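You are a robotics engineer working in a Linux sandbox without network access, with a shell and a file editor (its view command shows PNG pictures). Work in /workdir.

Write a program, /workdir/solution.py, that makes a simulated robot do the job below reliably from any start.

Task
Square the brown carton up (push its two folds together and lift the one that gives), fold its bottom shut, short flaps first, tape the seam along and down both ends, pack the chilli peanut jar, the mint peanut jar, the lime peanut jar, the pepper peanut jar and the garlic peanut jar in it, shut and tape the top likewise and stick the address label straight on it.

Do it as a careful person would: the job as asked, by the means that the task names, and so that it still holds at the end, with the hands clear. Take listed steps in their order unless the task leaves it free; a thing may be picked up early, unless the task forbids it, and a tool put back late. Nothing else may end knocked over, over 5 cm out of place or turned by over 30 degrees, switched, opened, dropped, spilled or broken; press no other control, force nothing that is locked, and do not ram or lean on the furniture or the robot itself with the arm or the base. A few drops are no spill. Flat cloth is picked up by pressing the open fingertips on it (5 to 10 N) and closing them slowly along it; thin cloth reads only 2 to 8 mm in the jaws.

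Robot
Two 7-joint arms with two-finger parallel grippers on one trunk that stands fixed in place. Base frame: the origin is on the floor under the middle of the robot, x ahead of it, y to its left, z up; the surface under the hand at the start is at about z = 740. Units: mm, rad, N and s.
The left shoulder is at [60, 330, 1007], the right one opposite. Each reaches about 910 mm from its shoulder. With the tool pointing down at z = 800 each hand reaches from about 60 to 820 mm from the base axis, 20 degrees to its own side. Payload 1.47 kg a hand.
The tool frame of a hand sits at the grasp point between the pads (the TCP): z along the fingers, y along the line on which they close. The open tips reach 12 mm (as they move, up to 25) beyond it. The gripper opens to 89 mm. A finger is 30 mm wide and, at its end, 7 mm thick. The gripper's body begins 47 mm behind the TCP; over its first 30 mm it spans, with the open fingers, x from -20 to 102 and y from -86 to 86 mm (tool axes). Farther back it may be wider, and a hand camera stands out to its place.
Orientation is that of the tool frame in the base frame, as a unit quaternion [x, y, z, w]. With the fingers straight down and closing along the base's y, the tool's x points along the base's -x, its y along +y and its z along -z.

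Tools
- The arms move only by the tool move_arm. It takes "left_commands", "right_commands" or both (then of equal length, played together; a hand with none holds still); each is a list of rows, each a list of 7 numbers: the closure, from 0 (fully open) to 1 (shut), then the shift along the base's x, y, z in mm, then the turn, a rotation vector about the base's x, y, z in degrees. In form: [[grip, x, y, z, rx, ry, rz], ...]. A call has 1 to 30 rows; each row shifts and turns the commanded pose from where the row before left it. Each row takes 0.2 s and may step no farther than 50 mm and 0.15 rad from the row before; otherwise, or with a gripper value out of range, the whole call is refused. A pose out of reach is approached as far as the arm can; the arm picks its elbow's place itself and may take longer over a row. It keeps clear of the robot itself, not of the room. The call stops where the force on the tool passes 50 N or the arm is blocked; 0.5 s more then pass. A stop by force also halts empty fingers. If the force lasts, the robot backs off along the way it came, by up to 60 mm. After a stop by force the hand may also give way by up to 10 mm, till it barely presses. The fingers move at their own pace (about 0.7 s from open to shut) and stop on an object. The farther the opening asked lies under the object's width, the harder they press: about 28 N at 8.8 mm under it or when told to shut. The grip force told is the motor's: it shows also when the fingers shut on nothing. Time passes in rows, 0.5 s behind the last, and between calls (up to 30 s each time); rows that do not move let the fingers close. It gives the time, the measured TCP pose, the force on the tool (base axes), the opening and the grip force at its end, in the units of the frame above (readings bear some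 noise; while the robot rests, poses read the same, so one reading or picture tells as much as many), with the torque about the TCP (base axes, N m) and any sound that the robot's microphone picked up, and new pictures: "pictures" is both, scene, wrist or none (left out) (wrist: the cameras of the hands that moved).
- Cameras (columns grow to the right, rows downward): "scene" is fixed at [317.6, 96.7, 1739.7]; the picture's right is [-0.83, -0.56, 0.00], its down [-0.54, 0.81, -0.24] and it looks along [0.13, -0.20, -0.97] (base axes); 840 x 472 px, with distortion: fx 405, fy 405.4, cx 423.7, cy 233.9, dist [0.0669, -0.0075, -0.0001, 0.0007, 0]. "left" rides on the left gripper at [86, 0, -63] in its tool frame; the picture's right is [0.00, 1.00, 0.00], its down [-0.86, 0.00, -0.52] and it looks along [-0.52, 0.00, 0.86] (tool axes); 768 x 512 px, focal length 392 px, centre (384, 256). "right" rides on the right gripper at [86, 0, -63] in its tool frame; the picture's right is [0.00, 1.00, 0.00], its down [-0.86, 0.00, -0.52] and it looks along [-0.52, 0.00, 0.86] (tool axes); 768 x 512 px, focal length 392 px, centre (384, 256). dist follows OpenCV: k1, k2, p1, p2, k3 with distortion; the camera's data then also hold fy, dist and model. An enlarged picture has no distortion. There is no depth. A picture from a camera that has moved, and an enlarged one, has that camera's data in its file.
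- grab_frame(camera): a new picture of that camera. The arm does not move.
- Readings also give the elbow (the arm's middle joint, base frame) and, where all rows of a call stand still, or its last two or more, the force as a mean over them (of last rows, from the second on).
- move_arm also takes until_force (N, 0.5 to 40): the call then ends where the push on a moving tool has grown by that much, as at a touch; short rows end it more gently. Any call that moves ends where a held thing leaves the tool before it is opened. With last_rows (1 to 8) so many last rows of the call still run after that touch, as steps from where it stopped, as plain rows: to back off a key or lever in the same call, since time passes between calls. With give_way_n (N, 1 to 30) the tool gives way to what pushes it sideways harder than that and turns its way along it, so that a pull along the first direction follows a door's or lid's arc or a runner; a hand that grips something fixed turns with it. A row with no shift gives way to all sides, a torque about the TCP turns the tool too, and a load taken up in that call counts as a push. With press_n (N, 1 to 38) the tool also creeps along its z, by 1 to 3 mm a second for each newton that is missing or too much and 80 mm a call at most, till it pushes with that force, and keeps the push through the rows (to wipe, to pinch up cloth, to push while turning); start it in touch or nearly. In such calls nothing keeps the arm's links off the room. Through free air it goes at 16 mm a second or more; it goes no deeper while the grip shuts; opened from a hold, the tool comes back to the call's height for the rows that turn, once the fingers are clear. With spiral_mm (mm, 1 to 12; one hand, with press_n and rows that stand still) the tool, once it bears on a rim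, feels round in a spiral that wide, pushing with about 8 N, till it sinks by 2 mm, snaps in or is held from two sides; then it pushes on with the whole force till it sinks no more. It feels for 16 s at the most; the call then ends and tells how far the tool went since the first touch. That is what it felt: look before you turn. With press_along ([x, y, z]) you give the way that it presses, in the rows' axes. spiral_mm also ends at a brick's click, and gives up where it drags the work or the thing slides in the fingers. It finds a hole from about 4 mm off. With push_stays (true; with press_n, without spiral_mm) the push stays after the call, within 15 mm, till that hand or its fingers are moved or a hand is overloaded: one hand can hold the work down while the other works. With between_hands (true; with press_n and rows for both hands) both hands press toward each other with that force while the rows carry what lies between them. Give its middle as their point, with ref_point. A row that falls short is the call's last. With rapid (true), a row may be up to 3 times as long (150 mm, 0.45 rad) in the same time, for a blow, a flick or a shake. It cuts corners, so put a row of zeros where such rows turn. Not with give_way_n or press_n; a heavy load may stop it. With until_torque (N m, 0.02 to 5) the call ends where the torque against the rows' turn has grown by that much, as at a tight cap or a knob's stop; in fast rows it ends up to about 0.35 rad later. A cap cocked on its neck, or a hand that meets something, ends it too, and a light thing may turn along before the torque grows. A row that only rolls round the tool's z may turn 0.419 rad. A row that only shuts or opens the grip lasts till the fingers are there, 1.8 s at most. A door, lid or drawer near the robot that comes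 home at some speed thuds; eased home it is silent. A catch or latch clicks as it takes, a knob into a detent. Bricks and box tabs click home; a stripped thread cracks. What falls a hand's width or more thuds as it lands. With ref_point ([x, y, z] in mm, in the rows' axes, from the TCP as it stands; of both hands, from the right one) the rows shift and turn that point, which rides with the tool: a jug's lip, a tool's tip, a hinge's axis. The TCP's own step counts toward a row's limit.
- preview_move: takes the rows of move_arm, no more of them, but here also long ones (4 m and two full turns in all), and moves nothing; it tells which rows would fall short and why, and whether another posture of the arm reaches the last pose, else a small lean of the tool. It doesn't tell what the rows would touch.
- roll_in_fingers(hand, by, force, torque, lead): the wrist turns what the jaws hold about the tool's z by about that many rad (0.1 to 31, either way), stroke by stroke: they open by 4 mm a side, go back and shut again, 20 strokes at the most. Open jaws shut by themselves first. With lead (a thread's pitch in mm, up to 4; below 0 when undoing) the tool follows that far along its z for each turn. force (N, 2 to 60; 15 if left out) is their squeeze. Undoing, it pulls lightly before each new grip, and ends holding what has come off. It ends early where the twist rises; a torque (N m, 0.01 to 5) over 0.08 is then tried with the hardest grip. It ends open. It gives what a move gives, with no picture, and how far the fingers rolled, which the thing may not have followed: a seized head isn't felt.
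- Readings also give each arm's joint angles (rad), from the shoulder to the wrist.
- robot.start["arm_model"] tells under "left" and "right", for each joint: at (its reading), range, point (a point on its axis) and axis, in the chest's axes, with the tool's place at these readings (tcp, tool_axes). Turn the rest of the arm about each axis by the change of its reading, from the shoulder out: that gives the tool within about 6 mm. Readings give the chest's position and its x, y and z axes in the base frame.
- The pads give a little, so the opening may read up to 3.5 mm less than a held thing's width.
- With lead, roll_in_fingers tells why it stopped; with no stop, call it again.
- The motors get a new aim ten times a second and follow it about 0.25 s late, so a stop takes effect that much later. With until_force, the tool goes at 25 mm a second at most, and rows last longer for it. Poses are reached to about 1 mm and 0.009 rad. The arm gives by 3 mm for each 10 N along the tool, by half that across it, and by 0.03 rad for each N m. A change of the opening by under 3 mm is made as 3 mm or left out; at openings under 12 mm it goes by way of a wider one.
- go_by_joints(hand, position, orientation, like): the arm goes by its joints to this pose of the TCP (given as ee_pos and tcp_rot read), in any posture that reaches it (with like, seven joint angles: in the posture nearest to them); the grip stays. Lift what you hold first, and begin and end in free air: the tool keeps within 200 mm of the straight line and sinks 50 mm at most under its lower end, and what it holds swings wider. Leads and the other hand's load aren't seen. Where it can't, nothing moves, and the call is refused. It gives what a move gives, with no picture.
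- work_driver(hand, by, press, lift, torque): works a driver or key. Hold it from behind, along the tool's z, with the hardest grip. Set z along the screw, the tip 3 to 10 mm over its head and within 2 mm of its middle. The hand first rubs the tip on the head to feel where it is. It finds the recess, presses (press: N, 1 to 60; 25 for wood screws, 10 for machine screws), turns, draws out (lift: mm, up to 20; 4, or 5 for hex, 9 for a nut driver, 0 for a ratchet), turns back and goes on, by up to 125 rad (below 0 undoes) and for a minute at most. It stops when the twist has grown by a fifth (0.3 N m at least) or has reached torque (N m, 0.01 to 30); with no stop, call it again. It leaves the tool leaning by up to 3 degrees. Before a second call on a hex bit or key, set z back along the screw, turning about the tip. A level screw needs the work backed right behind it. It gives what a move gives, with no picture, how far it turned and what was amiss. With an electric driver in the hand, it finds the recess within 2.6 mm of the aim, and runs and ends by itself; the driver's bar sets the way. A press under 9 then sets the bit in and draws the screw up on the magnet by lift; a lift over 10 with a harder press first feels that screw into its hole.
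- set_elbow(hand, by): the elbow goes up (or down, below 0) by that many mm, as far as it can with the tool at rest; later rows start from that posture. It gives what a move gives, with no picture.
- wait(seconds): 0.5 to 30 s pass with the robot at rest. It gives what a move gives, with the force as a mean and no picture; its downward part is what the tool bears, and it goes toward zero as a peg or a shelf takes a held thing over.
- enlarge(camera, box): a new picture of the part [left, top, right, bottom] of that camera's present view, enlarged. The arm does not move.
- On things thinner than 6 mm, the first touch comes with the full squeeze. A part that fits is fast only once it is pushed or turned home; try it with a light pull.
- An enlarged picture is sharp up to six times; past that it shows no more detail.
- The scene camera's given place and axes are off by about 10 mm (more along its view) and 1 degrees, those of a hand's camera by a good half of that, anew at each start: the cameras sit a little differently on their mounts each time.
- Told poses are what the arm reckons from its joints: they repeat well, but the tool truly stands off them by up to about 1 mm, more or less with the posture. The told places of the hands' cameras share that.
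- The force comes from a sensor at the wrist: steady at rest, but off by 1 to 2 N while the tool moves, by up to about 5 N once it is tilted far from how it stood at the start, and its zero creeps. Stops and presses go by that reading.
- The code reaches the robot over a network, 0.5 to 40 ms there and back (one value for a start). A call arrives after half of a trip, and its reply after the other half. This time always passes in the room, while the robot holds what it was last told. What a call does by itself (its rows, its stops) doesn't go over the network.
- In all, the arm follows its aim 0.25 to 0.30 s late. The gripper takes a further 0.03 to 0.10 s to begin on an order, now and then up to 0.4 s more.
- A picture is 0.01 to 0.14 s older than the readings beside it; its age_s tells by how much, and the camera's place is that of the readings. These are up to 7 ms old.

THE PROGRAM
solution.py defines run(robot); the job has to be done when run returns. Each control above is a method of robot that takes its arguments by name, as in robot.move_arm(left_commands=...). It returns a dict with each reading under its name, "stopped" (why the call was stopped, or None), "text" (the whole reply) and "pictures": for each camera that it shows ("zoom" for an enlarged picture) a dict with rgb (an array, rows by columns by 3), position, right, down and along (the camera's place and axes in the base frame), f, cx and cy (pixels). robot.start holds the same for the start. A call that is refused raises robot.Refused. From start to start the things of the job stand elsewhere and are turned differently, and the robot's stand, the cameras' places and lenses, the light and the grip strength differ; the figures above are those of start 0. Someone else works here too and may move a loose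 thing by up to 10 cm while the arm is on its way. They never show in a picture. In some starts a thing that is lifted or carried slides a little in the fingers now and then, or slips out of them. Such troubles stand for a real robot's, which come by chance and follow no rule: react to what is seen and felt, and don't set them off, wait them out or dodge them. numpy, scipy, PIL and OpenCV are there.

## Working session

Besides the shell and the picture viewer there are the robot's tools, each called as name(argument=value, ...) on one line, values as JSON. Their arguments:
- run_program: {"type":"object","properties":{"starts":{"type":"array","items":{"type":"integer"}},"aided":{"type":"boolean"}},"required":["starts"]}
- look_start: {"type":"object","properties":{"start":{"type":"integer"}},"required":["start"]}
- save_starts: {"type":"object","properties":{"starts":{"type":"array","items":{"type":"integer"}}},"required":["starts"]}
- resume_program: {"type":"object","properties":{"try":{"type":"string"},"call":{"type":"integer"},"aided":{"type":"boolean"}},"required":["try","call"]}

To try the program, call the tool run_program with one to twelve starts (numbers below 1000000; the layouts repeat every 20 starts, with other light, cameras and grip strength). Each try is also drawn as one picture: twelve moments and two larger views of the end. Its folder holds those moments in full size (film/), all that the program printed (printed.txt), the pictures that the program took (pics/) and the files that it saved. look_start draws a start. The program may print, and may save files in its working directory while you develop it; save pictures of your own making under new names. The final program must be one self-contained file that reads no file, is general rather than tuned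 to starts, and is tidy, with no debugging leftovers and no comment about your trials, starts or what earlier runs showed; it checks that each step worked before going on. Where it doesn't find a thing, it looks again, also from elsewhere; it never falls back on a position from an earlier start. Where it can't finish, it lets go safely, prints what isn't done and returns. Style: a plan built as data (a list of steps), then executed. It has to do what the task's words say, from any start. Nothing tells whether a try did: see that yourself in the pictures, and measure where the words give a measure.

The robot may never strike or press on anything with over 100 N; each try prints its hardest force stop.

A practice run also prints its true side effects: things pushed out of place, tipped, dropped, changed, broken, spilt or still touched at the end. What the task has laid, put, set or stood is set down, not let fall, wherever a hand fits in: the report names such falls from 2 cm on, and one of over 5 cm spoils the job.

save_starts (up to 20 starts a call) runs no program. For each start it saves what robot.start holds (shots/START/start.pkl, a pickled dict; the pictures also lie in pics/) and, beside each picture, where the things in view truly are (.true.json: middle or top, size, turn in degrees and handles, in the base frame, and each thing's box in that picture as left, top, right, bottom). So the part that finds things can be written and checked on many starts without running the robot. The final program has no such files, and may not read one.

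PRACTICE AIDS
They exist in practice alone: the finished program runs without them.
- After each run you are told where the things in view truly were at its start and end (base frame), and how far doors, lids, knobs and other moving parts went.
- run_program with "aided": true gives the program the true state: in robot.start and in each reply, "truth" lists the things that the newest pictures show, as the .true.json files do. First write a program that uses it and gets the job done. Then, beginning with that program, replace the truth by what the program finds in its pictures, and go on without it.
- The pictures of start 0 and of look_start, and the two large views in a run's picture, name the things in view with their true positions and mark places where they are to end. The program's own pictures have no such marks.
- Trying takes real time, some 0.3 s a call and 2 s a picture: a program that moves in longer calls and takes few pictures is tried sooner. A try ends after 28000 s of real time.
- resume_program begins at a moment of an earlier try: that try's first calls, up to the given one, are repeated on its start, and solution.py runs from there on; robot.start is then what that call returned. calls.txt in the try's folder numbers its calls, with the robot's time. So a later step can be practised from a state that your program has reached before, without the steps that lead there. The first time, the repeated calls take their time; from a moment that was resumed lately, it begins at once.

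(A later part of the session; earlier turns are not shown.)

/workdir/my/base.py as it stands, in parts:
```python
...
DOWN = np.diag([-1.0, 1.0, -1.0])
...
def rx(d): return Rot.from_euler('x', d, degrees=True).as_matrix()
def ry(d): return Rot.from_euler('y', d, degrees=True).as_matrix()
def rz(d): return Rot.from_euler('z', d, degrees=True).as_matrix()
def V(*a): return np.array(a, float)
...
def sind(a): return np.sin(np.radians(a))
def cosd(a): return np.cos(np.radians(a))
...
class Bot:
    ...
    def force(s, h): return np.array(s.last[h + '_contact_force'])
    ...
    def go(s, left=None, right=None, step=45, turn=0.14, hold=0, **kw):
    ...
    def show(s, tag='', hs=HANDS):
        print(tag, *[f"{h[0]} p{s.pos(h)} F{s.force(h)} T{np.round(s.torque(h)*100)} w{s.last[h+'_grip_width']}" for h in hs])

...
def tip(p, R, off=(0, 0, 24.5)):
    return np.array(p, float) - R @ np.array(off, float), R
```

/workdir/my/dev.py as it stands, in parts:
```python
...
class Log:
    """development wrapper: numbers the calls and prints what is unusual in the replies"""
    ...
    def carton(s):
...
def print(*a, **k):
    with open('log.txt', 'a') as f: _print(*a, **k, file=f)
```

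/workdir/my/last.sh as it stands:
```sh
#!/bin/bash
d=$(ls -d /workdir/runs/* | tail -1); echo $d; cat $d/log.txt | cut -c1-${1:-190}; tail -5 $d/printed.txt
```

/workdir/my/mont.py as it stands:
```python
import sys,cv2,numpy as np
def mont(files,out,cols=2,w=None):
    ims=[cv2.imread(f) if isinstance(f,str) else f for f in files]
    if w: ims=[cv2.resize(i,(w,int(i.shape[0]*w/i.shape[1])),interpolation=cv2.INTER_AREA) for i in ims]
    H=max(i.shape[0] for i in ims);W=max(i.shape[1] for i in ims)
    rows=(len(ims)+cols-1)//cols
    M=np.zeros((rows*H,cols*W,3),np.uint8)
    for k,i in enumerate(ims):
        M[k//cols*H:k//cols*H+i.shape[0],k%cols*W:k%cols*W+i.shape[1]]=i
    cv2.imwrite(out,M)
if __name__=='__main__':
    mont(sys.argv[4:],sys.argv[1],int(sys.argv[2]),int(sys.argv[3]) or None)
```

```bash
cd /workdir; my/last.sh 200 | sed 's/| gun.*//' | tail -n +12
```

```text
70 rho -1.2 fr 6.3 ft 1.6 l p[476.2 -18.9 981.8] F[-0.3  3.7  5.4] T[ 5.  2. -1.] w0.0 r p[ 474.6 -313.6  771.3] F[ 0.  -5.9  0.1] T[-16.  -1.   1.] w0.0
80 rho -1.8 fr 7.2 ft 1.5 l p[476.1 -58.3 993.5] F[-0.5  2.7  6.8] T[0. 0. 3.] w0.0 r p[ 475.1 -315.   769.7] F[ 0.3 -2.   0.4] T[-9.  4.  0.] w0.0
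90 rho -1.5 fr 4.8 ft 1.0 l p[475.9 -97.7 997. ] F[0.5 1.  4.8] T[-2. -3.  1.] w0.0 r p[ 475.2 -317.8  768.9] F[-1.1 -0.7  3.5] T[-10.   3.  -1.] w0.0
   carton [476.0, -101.0, 858.0] yaw 89.0 tilt 91 inside [431.0, -197.0, 857.0] yaw 89.0  Bb=0 Lb=0 Rb=0 Bt=0 Lt=0 Bw=85 Lw=95 Rw=95
over l p[475.9 -97.7 997.2] F[0.5 0.5 4.8] T[ 0. -1. -5.] w0.0 r p[ 475.1 -185.1 1012.5] F[0.3 0.2 0.4] T[-6.  2.  3.] w0.0
   [17 move_arm] stopped in row 4 (right hand): the force on the tool changed by as much as was asked; the commanded pose now lies on the row's line, as far along as the tool got
top l p[475.8 -97.3 997.9] F[-0.1  0.4  0.9] T[ 1. -1. -1.] w0.0 r p[ 474.6 -185.2 1006.3] F[0.  0.5 1.3] T[-9.  4.  2.] w0.0
18.47161060766564
left off l p[ 476.2   -7.1 1012.6] F[-0.3  0.  -0.3] T[-1. -5. -1.] w0.0 r p[ 474.8 -185.2 1006.2] F[0.1 0.  0.7] T[-6.  1.  1.] w0.0
   carton [477.0, 0.0, 799.0] yaw -90.0 tilt 30 inside [432.0, -47.0, 883.0] yaw -90.0  Bb=0 Fb=-0 Lb=0 Bt=0 Ft=-0 Lt=0 Bw=150 Lw=30
100 r p[ 475.8 -226.  1002.5] F[0.2 0.3 0.8] T[-10.   4.   2.] w0.0
110 r p[ 475.9 -264.7  991.4] F[0.1 0.3 0.9] T[-10.   1.   1.] w0.0
120 r p[ 475.8 -300.8  974.1] F[0.1 0.2 0.6] T[-7.  2.  2.] w0.0
127 r p[ 475.6 -324.6  958.1] F[0.1 0.3 0.7] T[-9.  3.  2.] w0.0
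   carton [477.0, 0.0, 799.0] yaw -90.0 tilt 30 inside [432.0, -47.0, 883.0] yaw -90.0  Bb=0 Fb=-0 Lb=0 Bt=0 Ft=-0 Lt=0 Bw=150 Lw=30
115 r p[ 475.8 -283.1  981.6] F[0.1 0.2 0.4] T[-5.  1.  1.] w0.0
100 r p[ 475.7 -225.9  998.9] F[0.2 0.1 0.7] T[-7.  1.  2.] w0.0
91 r p[ 475.4 -189.8 1002.4] F[0.1 0.1 0.9] T[-9.  2.  1.] w0.0
   carton [477.0, 0.0, 799.0] yaw -90.0 tilt 30 inside [432.0, -47.0, 883.0] yaw -90.0  Bb=0 Fb=-0 Lb=0 Bt=0 Ft=-0 Lt=0 Bw=150 Lw=30
left at wall l p[470.2 -78.9 870.5] F[-1.  -1.6  2.9] T[37.  7. 20.] w0.0 r p[ 475.4 -190.1 1002.4] F[0.3 0.2 0.9] T[-10.   4.   2.] w0.0
   carton [477.0, -21.0, 794.0] yaw -90.0 tilt 26 inside [432.0, -63.0, 881.0] yaw -90.0  Bb=0 Fb=-0 Lb=0 Bt=0 Ft=-0 Lt=0 Bw=155 Lw=25
   carton [477.0, -22.0, 793.0] yaw -90.0 tilt 26 inside [433.0, -64.0, 880.0] yaw -90.0  Bb=0 Fb=-0 Lb=0 Bt=0 Ft=-0 Lt=0 Bw=155 Lw=25
96 l p[470.1 -80.5 870. ] F[-1.1 -1.3  3.9] T[39.  7. 23.] w0.0 r p[ 469.3 -320.8  864.9] F[ 0.9 -0.3  1.7] T[-18.  16.  13.] w0.0
91.85 l p[469.8 -85.1 869.1] F[-1.1 -1.5  3.2] T[43.  9. 22.] w0.0 r p[ 468.8 -316.6  865.1] F[ 0.7 -0.2  1.5] T[-17.  12.   9.] w0.0
87.6 l p[469.9 -89.3 869. ] F[-1.3 -1.3  2.4] T[36.  5. 23.] w0.0 r p[ 469.4 -312.2  864.9] F[ 0.9 -0.2  1.4] T[-15.  14.  13.] w0.0
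   carton [477.0, -28.0, 791.0] yaw -90.0 tilt 25 inside [432.0, -69.0, 878.0] yaw -90.0  Bb=0 Fb=-0 Lb=0 Bt=0 Ft=-0 Lt=0 Bw=155 Lw=25
lifted l p[469.8 -93.5 949.5] F[-1.3 -1.5  2.4] T[38.  4. 24.] w0.0 r p[ 469.1 -307.6  945. ] F[ 0.8 -0.1  1.5] T[-19.  14.  11.] w0.0
   carton [477.0, -28.0, 791.0] yaw -90.0 tilt 25 inside [432.0, -69.0, 878.0] yaw -90.0  Bb=0 Fb=-0 Lb=0 Bt=0 Ft=-0 Lt=0 Bw=155 Lw=25
-10 l p[474.1 -93.3 951.7] F[-1.4 -1.2  1.9] T[31. -9. 19.] w0.0 r p[ 473.7 -307.9  946.7] F[0.7 0.2 1.4] T[-20.   7.   8.] w0.0
   carton [477.0, -28.0, 791.0] yaw -90.0 tilt 25 inside [432.0, -69.0, 878.0] yaw -90.0  Bb=0 Fb=-0 Lb=0 Bt=0 Ft=-0 Lt=0 Bw=155 Lw=25
20 l p[478.2 -93.1 950.5] F[-1.3 -0.6  2.4] T[ 33. -18.  15.] w0.0 r p[ 477.7 -308.4  945.7] F[0.9 0.3 1.4] T[-20.   3.  12.] w0.0
   carton [477.0, -28.0, 791.0] yaw -90.0 tilt 25 inside [432.0, -69.0, 878.0] yaw -90.0  Bb=0 Fb=-0 Lb=0 Bt=0 Ft=-0 Lt=0 Bw=155 Lw=25
50 l p[482.2 -93.5 948.6] F[-1.5 -0.4  2.2] T[ 28. -22.  16.] w0.0 r p[ 481.3 -307.9  943.4] F[0.7 0.8 1.4] T[-21.  -5.  14.] w0.0
   carton [477.0, -28.0, 791.0] yaw -90.0 tilt 25 inside [432.0, -69.0, 878.0] yaw -90.0  Bb=0 Fb=-0 Lb=0 Bt=0 Ft=-0 Lt=0 Bw=155 Lw=25
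down l p[497.4 -42.9 898.9] F[-0.9 -0.7  3.5] T[ 38. -37.   9.] w0.0 r p[ 496.5 -257.9  894.1] F[0.9 0.5 1.6] T[-22.  -4.  16.] w0.0
   carton [477.0, -28.0, 792.0] yaw -90.0 tilt 25 inside [434.0, -69.0, 880.0] yaw -90.0  Bb=0 Fb=-0 Lb=0 Bt=0 Ft=-0 Lt=1 Bw=155 Lw=25
   carton [476.0, -30.0, 791.0] yaw -89.0 tilt 25 inside [433.0, -72.0, 879.0] yaw -89.0  Bb=0 Fb=-0 Lb=0 Bt=0 Ft=-0 Lt=2 Bw=155 Lw=25
   carton [476.0, -30.0, 791.0] yaw -89.0 tilt 25 inside [432.0, -71.0, 878.0] yaw -89.0  Fb=-0 Lb=0 Bt=0 Ft=-0 Lt=2 Bw=155 Lw=25
```

```bash
cd /workdir; cat my/base.py my/dev.py > solution.py; cat >> solution.py <<'E'
def run(robot):
    robot=Log(robot)
    b = Bot(robot)
    b.grip={'left':1,'right':1}
    def look(c='scene'): robot.grab_frame(camera=c); robot.carton()
    def RR(g): return rx(g-90)@rz(-270)@DOWN
    c=-295
    def T(th,dz): return tip(V(475,c+135+230*cosd(th),743+230*sind(th)+2+dz),RR(122),(15,0,24.5))
    b.go(right=[T(90,12)],hold=1); f0=b.force('right')
    b.go(right=[T(90,-10)],step=4,until_force=3); b.show('top'); dz=b.cmd['right'][0][2]-T(90,0)[0][2]-3; print(dz)
    b.go(right=[T(90,dz)],hold=1); b.show('pressed')
    p,_=b.cmd['left']; b.go(left=[(p+V(0,30,15),None),(p+V(0,90,15),None)],hold=2); b.show('left off'); look()
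    for th in (100,110,120,127,115,100,91):
        b.go(right=[T(th,dz)],step=10,hold=1); b.show(th,['right']); dz+=0.25*((b.force('right')-f0)[2]-5)
        if th in (127,91): look()
    def side(h,c,psi,half,lam=35):
        s=1 if h=='left' else -1
        R=ry(psi)@rx(-s*(90-lam))@rz(180)@DOWN
        return tip(np.array(c)+V(0,s*half,0),R,(0,-s*6.5,24.5))
    M=V(475,c+95,858)
    b.go(left=[side('left',M+V(0,0,60),-40,130),side('left',M,-40,110)],hold=1); fl=b.force('left')
    b.go(left=[side('left',M,-40,97)],step=4,hold=1); b.show('left at wall')
    p,_=b.cmd['right']; b.go(right=[(p+V(0,0,30),None),(p+V(0,-200,30),None)],hold=2); look()
    b.go(right=[side('right',M+V(0,0,100),-40,140),side('right',M,-40,110)],hold=1); look()
    def both(c,psi,half): return dict(left=[side('left',c,psi,half)],right=[side('right',c,psi,half)])
    half=96
    for k in range(3):
        b.go(**both(M,-40,half),step=4,hold=1); b.show(half); half-=0.5*(7-(b.force('left')-fl)[1])
    look()
    b.go(**both(M+V(0,0,80),-40,half),step=15,hold=1); b.show('lifted'); look()
    for psi in (-10,20,50):
        b.go(**both(M+V(0,0,80),psi,half),turn=0.08,hold=1); b.show(psi); look()
    b.go(**both(V(490,-150,938),50,half),step=15,hold=1)
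    b.go(**both(V(490,-150,889),50,half),step=8,hold=1); b.show('down'); look()
    b.go(**both(V(490,-150,889),50,120),step=8,hold=5); look()
    b.go(**both(V(490,-150,1050),50,200),hold=5); look()
E
python3 - <<'E'
import sys; sys.path.insert(0,'/workdir/my')
from base import *
for s in (1,-1):
    R=rx(-s*55)@rz(180)@DOWN; print(R@V(0,0,1),R@V(0,1,0))
E
```

```text
[ 0.  -0.8 -0.6] [-0.  -0.6  0.8]
[ 0.   0.8 -0.6] [-0.  -0.6 -0.8]
```

```bash
cd /workdir; sed -i 's/(0,-s\*6.5,24.5)/(0,s*6.5,24.5)/' solution.py
```

```text
(no output)
```

resume_program(try="023_start15", call=16, aided=true)

```text
start 15: the program ran to its end; ended at 81 s after 39 calls; force stops 0; side effects: none; picture: runs/024_start15/film.png
truly, at the start (base frame, mm): brown carton middle [475.0, -125.0, 742.0], turned -90.0 degrees; chilli peanut jar middle [373.0, 166.0, 788.0], turned -99.0 degrees; brown carton inside top [430.0, -125.0, 838.0], turned -90.0 degrees; mint peanut jar middle [419.0, 74.0, 788.0], turned -90.0 degrees; lime peanut jar middle [465.0, 166.0, 788.0], turned -81.0 degrees; pepper peanut jar middle [511.0, 74.0, 788.0], turned -99.0 degrees; garlic peanut jar middle [557.0, 166.0, 788.0], turned -90.0 degrees; address label middle [669.0, 85.0, 815.0], turned -90.0 degrees; brown carton left bottom flap middle [380.0, -105.0, 749.0], turned to 0.0 degrees (shut 90.0, open 0.0); brown carton front bottom flap middle [376.0, -125.0, 742.0], turned to 0.0 degrees (shut 90.0, open 0.0); brown carton left wall middle [475.0, -105.0, 749.0], turned to 2.0 degrees (shut 90.0, open 0.0); jar board middle [465.0, 120.0, 745.0], turned -90.0 degrees; brown carton back bottom flap middle [376.0, -315.0, 752.0], turned to 0.0 degrees (shut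 90.0, open 0.0); brown carton back wall middle [475.0, -315.0, 752.0], turned to 178.0 degrees (shut 90.0, open 0.0); brown carton left top flap middle [570.0, -105.0, 749.0], turned to 0.0 degrees (shut 90.0, open 0.0); brown carton front top flap middle [574.0, -125.0, 742.0], turned to 0.0 degrees (shut 90.0, open 0.0)
truly, at the end (base frame, mm): brown carton middle [491.0, -54.0, 886.0], turned -177.0 degrees; chilli peanut jar middle [373.0, 166.0, 788.0], turned -99.0 degrees; brown carton inside top [497.0, -150.0, 931.0], turned -177.0 degrees; mint peanut jar middle [419.0, 74.0, 788.0], turned -90.0 degrees; lime peanut jar middle [465.0, 166.0, 788.0], turned -81.0 degrees; pepper peanut jar middle [511.0, 74.0, 788.0], turned -99.0 degrees; garlic peanut jar middle [557.0, 166.0, 788.0], turned -90.0 degrees; address label middle [669.0, 85.0, 815.0], turned -90.0 degrees; brown carton front bottom flap middle [491.0, -54.0, 985.0], turned to -0.0 degrees (shut 90.0, open 0.0); brown carton back bottom flap middle [488.0, -247.0, 985.0], turned to 0.1 degrees (shut 90.0, open 0.0); brown carton back wall middle [488.0, -247.0, 886.0], turned to 94.2 degrees (shut 90.0, open 0.0); brown carton left bottom flap middle [606.0, -144.0, 981.0], turned to 0.2 degrees (shut 90.0, open 0.0); brown carton right bottom flap middle [373.0, -157.0, 981.0], turned to 0.1 degrees (shut 90.0, open 0.0); brown carton front top flap middle [491.0, -54.0, 788.0], turned to 0.0 degrees (shut 90.0, open 0.0); brown carton back top flap middle [488.0, -247.0, 788.0], turned to 0.1 degrees (shut 90.0, open 0.0); brown carton left wall middle [606.0, -144.0, 886.0], turned to 85.8 degrees (shut 90.0, open 0.0)
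truly, parts that move: brown carton left bottom flap turns from 90 (shut) to 0 (open) degrees: 0 at the start, 0 to 0.2 on the way, 0.2 at the end; brown carton front bottom flap turns from 90 (shut) to 0 (open) degrees: 0 at the start, 0 to 0 on the way, -0 at the end; brown carton left wall turns from 90 (shut) to 0 (open) degrees: 2 at the start, 2 to 128.3 on the way, 85.8 at the end; brown carton back bottom flap turns from 90 (shut) to 0 (open) degrees: 0 at the start, 0 to 0.1 on the way, 0.1 at the end; brown carton back wall turns from 90 (shut) to 0 (open) degrees: 178 at the start, 51.7 to 178 on the way, 94.2 at the end; brown carton left top flap turns from 90 (shut) to 0 (open) degrees: 0 at the start, 0 to 0.1 on the way, 0.1 at the end; brown carton front top flap turns from 90 (shut) to 0 (open) degrees: 0 at the start, 0 to 0 on the way, 0 at the end; brown carton back top flap turns from 90 (shut) to 0 (open) degrees: 0 at the start, 0 to 0.1 on the way, 0.1 at the end
```

```bash
cd /workdir; my/last.sh 200 | sed 's/| gun.*//'
```

```text
/workdir/runs/024_start15
   [2 move_arm] stopped in row 5 (right hand): the force on the tool changed by as much as was asked; the commanded pose now lies on the row's line, as far along as the tool got
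top l p[475.9 -97.6 997.6] F[0.2 0.6 0.8] T[-1.  2.  0.] w0.0 r p[ 474.8 -160.5 1005.9] F[-0.1  0.2  1.3] T[-6.  1.  1.] w0.0
-0.8259673193305161
pressed l p[475.9 -97.4 997.6] F[0.5 0.7 0.9] T[0. 0. 0.] w0.0 r p[ 474.9 -160.2 1005.7] F[-2.  -0.2  6.2] T[-3.  7.  2.] w0.0
left off l p[ 475.7   -7.7 1012.5] F[-0.1  0.   0. ] T[-1. -2.  0.] w0.0 r p[ 475.3 -160.1 1005.8] F[-1.3  1.   6.2] T[-7.  4.  2.] w0.0
   carton [476.0, -100.0, 859.0] yaw 107.0 tilt 90 inside [431.0, -197.0, 858.0] yaw 107.0  Bb=0 Fb=-0 Lb=0 Bt=0 Ft=0 Lt=0 Bw=90 Lw=90
100 r p[ 475.4 -200.4 1002.1] F[-1.1  0.   5.8] T[-7.  8.  4.] w0.0
110 r p[ 475.2 -239.3  991.3] F[-1.5 -1.   6.1] T[-15.   3.  -1.] w0.0
120 r p[ 475.2 -275.8  973.5] F[-1.  -1.1  3.9] T[-13.   4.   1.] w0.0
127 r p[ 475.3 -298.9  956.7] F[ 0.5 -0.8  2.3] T[-9.  2.  2.] w0.0
   carton [475.0, -171.0, 835.0] yaw 90.0 tilt 128 inside [430.0, -247.0, 775.0] yaw 90.0  Bb=0 Fb=-0 Lb=0 Bt=0 Ft=0 Lt=0 Bw=52 Lw=128
115 r p[ 474.9 -257.8  980.5] F[ 0.  -0.1  2.2] T[-8.  3.  3.] w0.0
100 r p[ 475.8 -201.2 1000.6] F[-1.2 -0.7  6.3] T[-10.   6.   0.] w0.0
91 r p[ 475.6 -164.9 1005.5] F[-1.5 -0.3  8.8] T[-7.  9.  2.] w0.0
   carton [476.0, -106.0, 858.0] yaw 91.0 tilt 93 inside [431.0, -202.0, 853.0] yaw 91.0  Bb=0 Fb=-0 Lb=0 Bt=0 Ft=0 Lt=0 Bw=87 Lw=93
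left at wall l p[469.1 -79.  864.4] F[-1.4 -1.3  2.5] T[38.  5. 24.] w0.0 r p[ 475.6 -164.8 1005.5] F[-1.4 -0.1  9. ] T[-9. 11.  3.] w0.0
   carton [476.0, -104.0, 858.0] yaw 90.0 tilt 92 inside [431.0, -200.0, 856.0] yaw 90.0  Fb=-0 Lb=0 Rb=0 Ft=0 Lt=0 Bw=88 Lw=92 Rw=92
   carton [476.0, -103.0, 859.0] yaw 90.0 tilt 91 inside [431.0, -200.0, 857.0] yaw 90.0  Bb=0 Fb=-0 Lb=0 Bt=0 Ft=0 Bw=89 Lw=91 Rw=91
96 l p[469.4 -79.2 864.1] F[-0.9  0.1  2.1] T[38.  7. 24.] w0.0 r p[ 468.8 -321.2  866. ] F[ 0.6 -1.3  1.1] T[-20.  14.  11.] w0.0
93.25 l p[469.8 -79.5 864.2] F[-1.7  3.8  3.4] T[39.  6. 26.] w0.0 r p[ 468.8 -320.7  866.1] F[ 0.7 -5.4  0.7] T[-23.  16.  10.] w0.0
92.35 l p[469.8 -79.6 864.2] F[-1.5  4.5  3.3] T[37.  3. 28.] w0.0 r p[ 468.8 -320.7  865.9] F[ 0.8 -6.   2.2] T[-18.  16.  12.] w0.0
   carton [476.0, -104.0, 858.0] yaw -90.0 tilt 89 inside [431.0, -200.0, 861.0] yaw -90.0  Bb=0 Fb=-0 Lb=0 Bt=0 Ft=0 Bw=91 Lw=89 Rw=89
lifted l p[470.9 -79.4 943.4] F[-1.   4.9  2. ] T[44.  3. 32.] w0.0 r p[ 469.2 -320.   945.3] F[ 0.5 -6.5  0.5] T[-25.  17.   8.] w0.0
   carton [478.0, -103.0, 938.0] yaw -92.0 tilt 88 inside [432.0, -199.0, 941.0] yaw -92.0  Bb=0 Fb=-0 Lb=0 Bt=0 Ft=0 Bw=92 Lw=88 Rw=88
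-10 l p[475.4 -79.6 945.3] F[-1.   5.6  1.5] T[42. -3. 24.] w0.0 r p[ 473.2 -320.2  947.6] F[ 0.4 -6.5  0.9] T[-29.   2.  13.] w0.0
   carton [478.0, -103.0, 937.0] yaw -175.0 tilt 87 inside [441.0, -199.0, 964.0] yaw -175.0  Bb=0 Fb=-0 Lb=0 Bt=0 Ft=0 Bw=93 Lw=87 Rw=87
20 l p[479.6 -79.5 944.8] F[-1.1  6.2  1.4] T[ 40. -20.  16.] w0.0 r p[ 477.4 -320.3  946.3] F[ 0.2 -6.5  0.7] T[-27.   2.  15.] w0.0
   carton [478.0, -103.0, 936.0] yaw -177.0 tilt 88 inside [459.0, -199.0, 978.0] yaw -177.0  Bb=0 Fb=-0 Lb=0 Bt=0 Ft=0 Bw=93 Lw=87 Rw=87
50 l p[482.5 -79.4 941.6] F[-0.8  6.5  1.1] T[ 35. -17.   9.] w0.0 r p[ 481.2 -320.4  943.7] F[ 0.5 -6.3  1.2] T[-23.  -8.  24.] w0.0
   carton [477.0, -103.0, 935.0] yaw -177.0 tilt 89 inside [482.0, -200.0, 980.0] yaw -177.0  Bb=0 Fb=-0 Lb=0 Bt=0 Ft=0 Bw=94 Lw=86 Rw=86
down l p[498.3 -30.3 894.3] F[-1.5  7.5  3. ] T[ 36. -24.   8.] w0.0 r p[ 496.4 -270.8  894.7] F[ 0.5 -7.   1. ] T[-22. -10.  23.] w0.0
   carton [493.0, -54.0, 887.0] yaw -178.0 tilt 90 inside [497.0, -150.0, 932.0] yaw -178.0  Bb=0 Fb=-0 Lb=0 Bt=0 Ft=0 Bw=94 Lw=86 Rw=86
   carton [491.0, -54.0, 886.0] yaw -177.0 tilt 90 inside [497.0, -150.0, 931.0] yaw -177.0  Bb=0 Fb=-0 Lb=0 Bt=0 Ft=0 Bw=94 Lw=86 Rw=86
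   carton [491.0, -54.0, 886.0] yaw -177.0 tilt 90 inside [497.0, -150.0, 931.0] yaw -177.0  Bb=0 Fb=-0 Lb=0 Rb=0 Bt=0 Ft=0 Bw=94 Lw=86
```

```bash
cd /workdir; tail -3 runs/024_start15/calls.txt; cat my/base.py my/dev.py > solution.py; cat >> solution.py <<'E'
def run(robot):
    robot=Log(robot)
    b = Bot(robot)
    b.grip={'left':1,'right':1}
    def look(c='scene'): robot.grab_frame(camera=c); robot.carton()
    Z=V(0,0,1)
    def flap(h,d,R,be,r,gap=0):
        n=-d*cosd(be)+Z*sind(be); e=d*sind(be)+Z*cosd(be)
        return tip(h+r*e+n*(2+gap+15*abs(R[:,0]@n)+6.5*abs(R[:,1]@n)),R)
    hn,hf=V(373,-157,933.5),V(606,-144,933.5); d=V(1,0,0)
    RL=rx(-8)@ry(-20)@DOWN; RR=rx(8)@ry(20)@rz(-180)@DOWN
    L=lambda be,gap=0,up=0: (flap(hn,d,RL,be,62,gap)[0]+Z*up,RL)
    R=lambda be,gap=0,up=0: (flap(hf,-d,RR,be,62,gap)[0]+Z*up,RR)
    b.go(left=[(V(420,60,1080),rz(90)@DOWN),L(0,12,80),L(0,12)],right=[(V(600,-330,1080),RR),R(0,12,80),R(0,12)],hold=1); b.show('start'); look()
    for be in range(0,121,15):
        b.go(left=[L(be-7),L(be)],right=[R(be-7),R(be)],step=8,hold=1); b.show(be)
        if be in (45,90,120): look()
    b.go(left=[L(be) for be in range(110,20,-10)],right=[R(be) for be in range(110,20,-10)],step=8,hold=1); look()
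    b.go(left=[L(20,0,100)],right=[R(20,0,100)],hold=5,pictures='both'); robot.carton()
E
```

```text
53 78.9 s grab_frame
54 81.3 s move_arm
55 81.3 s grab_frame
```

```bash
cd /workdir; ls; cat solution.py; cat my/last.sh
```

```text
my
pics
runs
shots
solution.py
start0
import numpy as np, cv2, json, pickle
from scipy.spatial.transform import Rotation as Rot

DOWN = np.diag([-1.0, 1.0, -1.0])
HANDS = ('left', 'right')
def rx(d): return Rot.from_euler('x', d, degrees=True).as_matrix()
def ry(d): return Rot.from_euler('y', d, degrees=True).as_matrix()
def rz(d): return Rot.from_euler('z', d, degrees=True).as_matrix()
def V(*a): return np.array(a, float)
def unit(a): return np.array(a, float) / np.linalg.norm(a)
def sind(a): return np.sin(np.radians(a))
def cosd(a): return np.cos(np.radians(a))
def frame(z, x):
    z = unit(z); x = unit(np.array(x, float) - z * (z @ np.array(x, float)))
    return np.stack([x, np.cross(z, x), z], 1)
np.set_printoptions(precision=1, suppress=True, linewidth=200)

class Bot:
    def __init__(s, robot):
        s.r = robot; s.last = robot.start
        s.grip = {h: float(np.clip(1 - robot.start[h + '_grip_width'] / 89, 0, 1)) for h in HANDS}
        s.cmd = {}; s.sync()
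    def sync(s, *hs):
        for h in hs or HANDS: s.cmd[h] = (s.pos(h), s.rot(h))
    def pos(s, h): return np.array(s.last[h + '_ee_pos'])
    def rot(s, h): return Rot.from_quat(s.last[h + '_tcp_rot']).as_matrix()
    def force(s, h): return np.array(s.last[h + '_contact_force'])
    def torque(s, h): return np.array(s.last[h + '_wrist_torque'])
    def go(s, left=None, right=None, step=45, turn=0.14, hold=0, **kw):
        ways = {h: w for h, w in (('left', left), ('right', right)) if w}
        m = max(len(w) for w in ways.values())
        rows = {h: [] for h in ways}; at = {h: s.cmd[h] for h in ways}; poses = {h: [] for h in ways}
        for k in range(m):
            seg = {}; n = 1
            for h, w in ways.items():
                p, R = at[h]; q, Q = w[k] if k < len(w) else (None, None)
                q = p if q is None else np.array(q, float); Q = R if Q is None else Q
                rv = Rot.from_matrix(Q @ R.T).as_rotvec()
                n = int(max(n, np.ceil(np.linalg.norm(q - p) / step), np.ceil(np.linalg.norm(rv) / turn)))
                seg[h] = (q - p, rv, p, R); at[h] = (q, Q)
            for h, (d, rv, p, R) in seg.items():
                rows[h] += [[float(x) for x in (s.grip[h], *(d / n), *np.degrees(rv / n))]] * n
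                poses[h] += [(p + d * (i + 1) / n, Rot.from_rotvec(rv * (i + 1) / n).as_matrix() @ R) for i in range(n)]
        for h in ways:
            rows[h] += [[s.grip[h]] + [0.0] * 6] * hold; poses[h] += [at[h]] * hold
        n = len(rows[h])
        for i in range(0, n, 30):
            s.last = s.r.move_arm(**{h + '_commands': r[i:i + 30] for h, r in rows.items()}, **kw)
            if s.last['stopped']:
                s.sync(*ways); break
            for h in ways: s.cmd[h] = poses[h][min(i + 29, n - 1)]
        return s.last
    def jgo(s, h, p, R, like=None):
        kw = {} if like is None else {'like': [float(x) for x in like]}
        s.last = s.r.go_by_joints(hand=h, position=[float(x) for x in p], orientation=[float(x) for x in Rot.from_matrix(R).as_quat()], **kw)
        s.cmd[h] = (np.array(p, float), R)
    def setgrip(s, h, g):
        s.grip[h] = g; return s.go(**{h: [(None, None)]})
    def show(s, tag='', hs=HANDS):
        print(tag, *[f"{h[0]} p{s.pos(h)} F{s.force(h)} T{np.round(s.torque(h)*100)} w{s.last[h+'_grip_width']}" for h in hs])

CAM = V(86, 0, -63)
def cam_pose(target, dist, yaw, pitch):
    R = rz(yaw) @ ry(-(pitch - 31.15)) @ DOWN
    al = R @ V(-0.517, 0, 0.856)
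    return np.array(target) - al * dist - R @ CAM, R
def tip(p, R, off=(0, 0, 24.5)):
    return np.array(p, float) - R @ np.array(off, float), R

import time as _time
KNOWN = ('time:', 'left_', 'right_', 'chest', 'left joints allow', 'right joints allow')
class Log:
    """development wrapper: numbers the calls and prints what is unusual in the replies"""
    def __init__(s, robot, quiet=False):
        s._r = robot; s.n = 0; s.start = robot.start; s.Refused = robot.Refused; s.quiet = quiet; s.truth = {}; s.t0=_time.time()
        s._take(robot.start)
    def _take(s, r):
        s.seen = []
        for t in r.get('truth', []) or []:
            s.truth[t['name']] = t; s.seen.append(t['name'])
    def __getattr__(s, name):
        f = getattr(s._r, name)
        def call(**kw):
            r = f(**kw); s.n += 1; s._take(r)
            with open('states.jsonl', 'a') as fh: fh.write(json.dumps({'n': s.n, 'call': name, **{k: v for k, v in r.items() if k not in ('pictures', 'text')}}) + '\n')
            extra = [l for l in r['text'].split('\n') if l and not l.startswith(KNOWN) and 'so far' not in l]
            if extra and name not in ('enlarge','grab_frame'): print(f'   [{s.n} {name}]', ' | '.join(extra)[:600])
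            return r
        return call
    def carton(s):
        T = s.truth; c = T.get('brown carton') if 'brown carton' in s.seen else None
        o = f"   carton {c['centre']} yaw {c['yaw']} tilt {c['tilt']} " if c else '   '
        c = T.get('brown carton inside') if 'brown carton inside' in s.seen else None
        if c: o += f"inside {c['top']} yaw {c['yaw']} "
        for n in sorted(s.seen, key=lambda n: n.split()[::-1]):
            t = T[n]
            if 'now' in t:
                w = n.split()[2:]
                o += ' ' + w[0][0].upper() + {'wall': 'w', 'top': 't', 'bottom': 'b'}[w[1]] + f"={t['now']:.0f}"
        if 'red tape gun' in s.seen:
            t = T['red tape gun']; o += f" | gun {t['centre']} yaw {t['yaw']} tilt {t['tilt']} h {t.get('handles')}"
        print(o)

_print = print
def print(*a, **k):
    with open('log.txt', 'a') as f: _print(*a, **k, file=f)
def run(robot):
    robot=Log(robot)
    b = Bot(robot)
    b.grip={'left':1,'right':1}
    def look(c='scene'): robot.grab_frame(camera=c); robot.carton()
    Z=V(0,0,1)
    def flap(h,d,R,be,r,gap=0):
        n=-d*cosd(be)+Z*sind(be); e=d*sind(be)+Z*cosd(be)
        return tip(h+r*e+n*(2+gap+15*abs(R[:,0]@n)+6.5*abs(R[:,1]@n)),R)
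    hn,hf=V(373,-157,933.5),V(606,-144,933.5); d=V(1,0,0)
    RL=rx(-8)@ry(-20)@DOWN; RR=rx(8)@ry(20)@rz(-180)@DOWN
    L=lambda be,gap=0,up=0: (flap(hn,d,RL,be,62,gap)[0]+Z*up,RL)
    R=lambda be,gap=0,up=0: (flap(hf,-d,RR,be,62,gap)[0]+Z*up,RR)
    b.go(left=[(V(420,60,1080),rz(90)@DOWN),L(0,12,80),L(0,12)],right=[(V(600,-330,1080),RR),R(0,12,80),R(0,12)],hold=1); b.show('start'); look()
    for be in range(0,121,15):
        b.go(left=[L(be-7),L(be)],right=[R(be-7),R(be)],step=8,hold=1); b.show(be)
        if be in (45,90,120): look()
    b.go(left=[L(be) for be in range(110,20,-10)],right=[R(be) for be in range(110,20,-10)],step=8,hold=1); look()
    b.go(left=[L(20,0,100)],right=[R(20,0,100)],hold=5,pictures='both'); robot.carton()
#!/bin/bash
d=$(ls -d /workdir/runs/* | tail -1); echo $d; cat $d/log.txt | cut -c1-${1:-190}; tail -5 $d/printed.txt
```

```bash
cd /workdir; sed -n '/^def run/,$p' runs/023_start15/solution.py; echo ------; sed -n '/^def run/,$p' runs/024_start15/solution.py; cat my/plan.py my/t1.py
```

```text
def run(robot):
    robot=Log(robot)
    b = Bot(robot)
    b.grip={'left':1,'right':1}
    def look(c='scene'): robot.grab_frame(camera=c); robot.carton()
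    def RR(g): return rx(g-90)@rz(-270)@DOWN
    def Rp(y,z,g): return tip(V(475,y,z),RR(g),(-15,0,24.5))
    def Lp(y,z,lean=12): return tip(V(475,y,z),rx(lean)@rz(180)@DOWN,(0,6.5,24.5))
    b.go(right=[(V(475,-400,1000),rz(-120)@DOWN),Rp(-439,900,72),Rp(-439,743,72)], left=[(V(475,50,1000),rz(90)@DOWN),Lp(0,900),Lp(0,742.5)]); b.show()
    def C(th): return -430+min(135,220*(1-cosd(th)))
    def R(th,sq):
        g=np.interp(th,[0,35,60,90],[72,72,88,120])
        return Rp(C(th)-1+sq,743+np.interp(th,[10,60,90],[0,4,11]),g)
    def A(th,rho):
        return Lp(C(th)+190+(230-rho)*cosd(th)+3,743+(230-rho)*sind(th)-np.interp(th,[0,50,70],[9,7,8]),np.interp(th,[50,90],[12,2]))
    rho=9; sq=9
    for k in range(3):
        b.go(right=[R(2,sq)],left=[A(2,rho)],step=3,hold=1); f=b.force('left')[1]; b.show(f'{sq:.1f}')
        if k<2: sq+=0.5*(18-f); rho=sq
    want=lambda th: np.interp(th,[10,20,40,60,80,90,110,130],[14,10,5,5,6,6,5,4])
    for th in range(10,91,10):
        sq=np.interp(th,[10,40],[sq,3])
        b.go(right=[R(th-5,sq),R(th,sq)],left=[A(th-5,rho),A(th,rho)],step=10,hold=1)
        f=b.force('left')@V(0,cosd(th),sind(th)); ft=-b.force('left')@V(0,-sind(th),cosd(th))
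        rho+=0.5*(want(th+10)-f); b.show(f'{th} rho {rho:.1f} fr {f:.1f} ft {ft:.1f}')
    look()
    c=C(90)
    def T(th,dz): return Rp(c+135+230*cosd(th),743+230*sind(th)+2+dz,122)
    p,_=b.cmd['right']; b.go(right=[(p+V(0,-25,15),None),(p+V(0,-50,260),None),T(90,25)]); b.show('over')
    b.go(right=[T(90,-10)],step=4,until_force=3); b.show('top'); dz=b.cmd['right'][0][2]-T(90,0)[0][2]; print(dz)
    p,_=b.cmd['left']; b.go(left=[(p+V(0,30,15),None),(p+V(0,90,15),None)],hold=2); b.show('left off'); look()
    for th in (100,110,120,127,115,100,91):
        b.go(right=[T(th,dz)],step=10,hold=1); b.show(th,['right']); dz+=0.25*(b.force('right')[2]-4)
        if th in (127,91): look()
    def side(h,c,psi,half,lam=35):
        s=1 if h=='left' else -1
        R=ry(psi)@rx(-s*(90-lam))@rz(180)@DOWN
        return tip(np.array(c)+V(0,s*half,0),R,(0,s*6.5,24.5))
    M=V(475,c+95,858)
    b.go(left=[side('left',M+V(0,0,60),-40,130),side('left',M,-40,110),side('left',M,-40,98)],hold=1); b.show('left at wall')
    p,_=b.cmd['right']; b.go(right=[(p+V(0,0,30),None),(p+V(0,-200,30),None)],hold=2); look()
    b.go(right=[side('right',M+V(0,0,100),-40,140),side('right',M,-40,110)],hold=1); look()
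    def both(c,psi,half): return dict(left=[side('left',c,psi,half)],right=[side('right',c,psi,half)])
    half=96
    for k in range(3):
        b.go(**both(M,-40,half),step=4,hold=1); b.show(half); half-=0.5*(7-b.force('left')[1])
    look()
    b.go(**both(M+V(0,0,80),-40,half),step=15,hold=1); b.show('lifted'); look()
    for psi in (-10,20,50):
        b.go(**both(M+V(0,0,80),psi,half),turn=0.08,hold=1); b.show(psi); look()
    b.go(**both(V(490,-150,938),50,half),step=15,hold=1)
    b.go(**both(V(490,-150,889),50,half),step=8,hold=1); b.show('down'); look()
    b.go(**both(V(490,-150,889),50,120),step=8,hold=5); look()
    b.go(**both(V(490,-150,1050),50,200),hold=5); look()
------
def run(robot):
    robot=Log(robot)
    b = Bot(robot)
    b.grip={'left':1,'right':1}
    def look(c='scene'): robot.grab_frame(camera=c); robot.carton()
    def RR(g): return rx(g-90)@rz(-270)@DOWN
    c=-295
    def T(th,dz): return tip(V(475,c+135+230*cosd(th),743+230*sind(th)+2+dz),RR(122),(15,0,24.5))
    b.go(right=[T(90,12)],hold=1); f0=b.force('right')
    b.go(right=[T(90,-10)],step=4,until_force=3); b.show('top'); dz=b.cmd['right'][0][2]-T(90,0)[0][2]-3; print(dz)
    b.go(right=[T(90,dz)],hold=1); b.show('pressed')
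    p,_=b.cmd['left']; b.go(left=[(p+V(0,30,15),None),(p+V(0,90,15),None)],hold=2); b.show('left off'); look()
    for th in (100,110,120,127,115,100,91):
        b.go(right=[T(th,dz)],step=10,hold=1); b.show(th,['right']); dz+=0.25*((b.force('right')-f0)[2]-5)
        if th in (127,91): look()
    def side(h,c,psi,half,lam=35):
        s=1 if h=='left' else -1
        R=ry(psi)@rx(-s*(90-lam))@rz(180)@DOWN
        return tip(np.array(c)+V(0,s*half,0),R,(0,s*6.5,24.5))
    M=V(475,c+95,858)
    b.go(left=[side('left',M+V(0,0,60),-40,130),side('left',M,-40,110)],hold=1); fl=b.force('left')
    b.go(left=[side('left',M,-40,97)],step=4,hold=1); b.show('left at wall')
    p,_=b.cmd['right']; b.go(right=[(p+V(0,0,30),None),(p+V(0,-200,30),None)],hold=2); look()
    b.go(right=[side('right',M+V(0,0,100),-40,140),side('right',M,-40,110)],hold=1); look()
    def both(c,psi,half): return dict(left=[side('left',c,psi,half)],right=[side('right',c,psi,half)])
    half=96
    for k in range(3):
        b.go(**both(M,-40,half),step=4,hold=1); b.show(half); half-=0.5*(7-(b.force('left')-fl)[1])
    look()
    b.go(**both(M+V(0,0,80),-40,half),step=15,hold=1); b.show('lifted'); look()
    for psi in (-10,20,50):
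        b.go(**both(M+V(0,0,80),psi,half),turn=0.08,hold=1); b.show(psi); look()
    b.go(**both(V(490,-150,938),50,half),step=15,hold=1)
    b.go(**both(V(490,-150,889),50,half),step=8,hold=1); b.show('down'); look()
    b.go(**both(V(490,-150,889),50,120),step=8,hold=5); look()
    b.go(**both(V(490,-150,1050),50,200),hold=5); look()
import sys; sys.path.insert(0,'/workdir/my')
from kin import *
from base import *
from mont import mont
Q0={'left':np.array([0.466,-0.337,-0.098,2.079,-0.033,1.398,-2.761]),'right':np.array([1.421,-0.49,-0.848,2.121,-0.368,1.374,-2.431])}
rng=np.random.default_rng(0)
def sols(h,p,R,n=60):
    out=[]
    for i in range(n):
        q=LO+(HI-LO)*rng.random(7); q[1]=rng.uniform(-1,1); q[3]=rng.uniform(.5,2.5)
        q,e=ik(h,p,R,q,it=50)
        if e<1: out.append(q)
    return out
def follow(h,q,poses,k=0.0,pref=None):
    out=[]
    for p,R in poses:
        a,B,_,_=fk(h,q); rv=Rot.from_matrix(R@B.T).as_rotvec(); n=int(max(np.linalg.norm(p-a)/40,np.linalg.norm(rv)/.15))+1
        for i in range(1,n+1):
            pp,RR=a+(p-a)*i/n,Rot.from_rotvec(rv*i/n).as_matrix()@B
            if k: q,e=ik(h,pp,RR,q,it=3,k=k,pref=pref)
            q,e=ik(h,pp,RR,q)
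        out.append((q,e))
    return out
def worst(c):
    k=min(c,key=lambda n:c[n][0]); return (k,)+c[k]
np.set_printoptions(precision=2,suppress=True,linewidth=200)
import sys; sys.path.insert(0,'/workdir/my')
from plan import *
def side(h,c,psi,lam,half):
    s=1 if h=='left' else -1
    R=ry(psi)@rx(-s*(90-lam))@rz(180)@DOWN
    return tip(np.array(c)+V(0,s*half,0),R,(0,0,24))
for lam in (35,45):
  res={}
  for h in HANDS:
    s=1 if h=='left' else -1
    pre=[(V(475,s*150-220,1000),rz(s*a)@DOWN) for a in (90,180,180)]
    ps=[side(h,(475,-220,855),-45,lam,130),side(h,(475,-220,855),-45,lam,97),side(h,(475,-220,935),-45,lam,97),side(h,(500,-220,935),0,lam,97),side(h,(540,-220,935),45,lam,97),side(h,(540,-220,888),45,lam,97),side(h,(540,-220,810),45,lam,97),side(h,(540,-220,810),0,lam,97),side(h,(500,-220,810),-45,lam,97)]
    out=follow(h,Q0[h],pre+ps,k=0.05)[3:]
    res[h]=out
    for q,e in out: print(lam,h,q,round(e,1),worst(clear(h,q,0,maxlink=7,extra={'gun':((505,-535,769),(154,63,29),np.eye(3))})),round(self_clear(h,q)))
```

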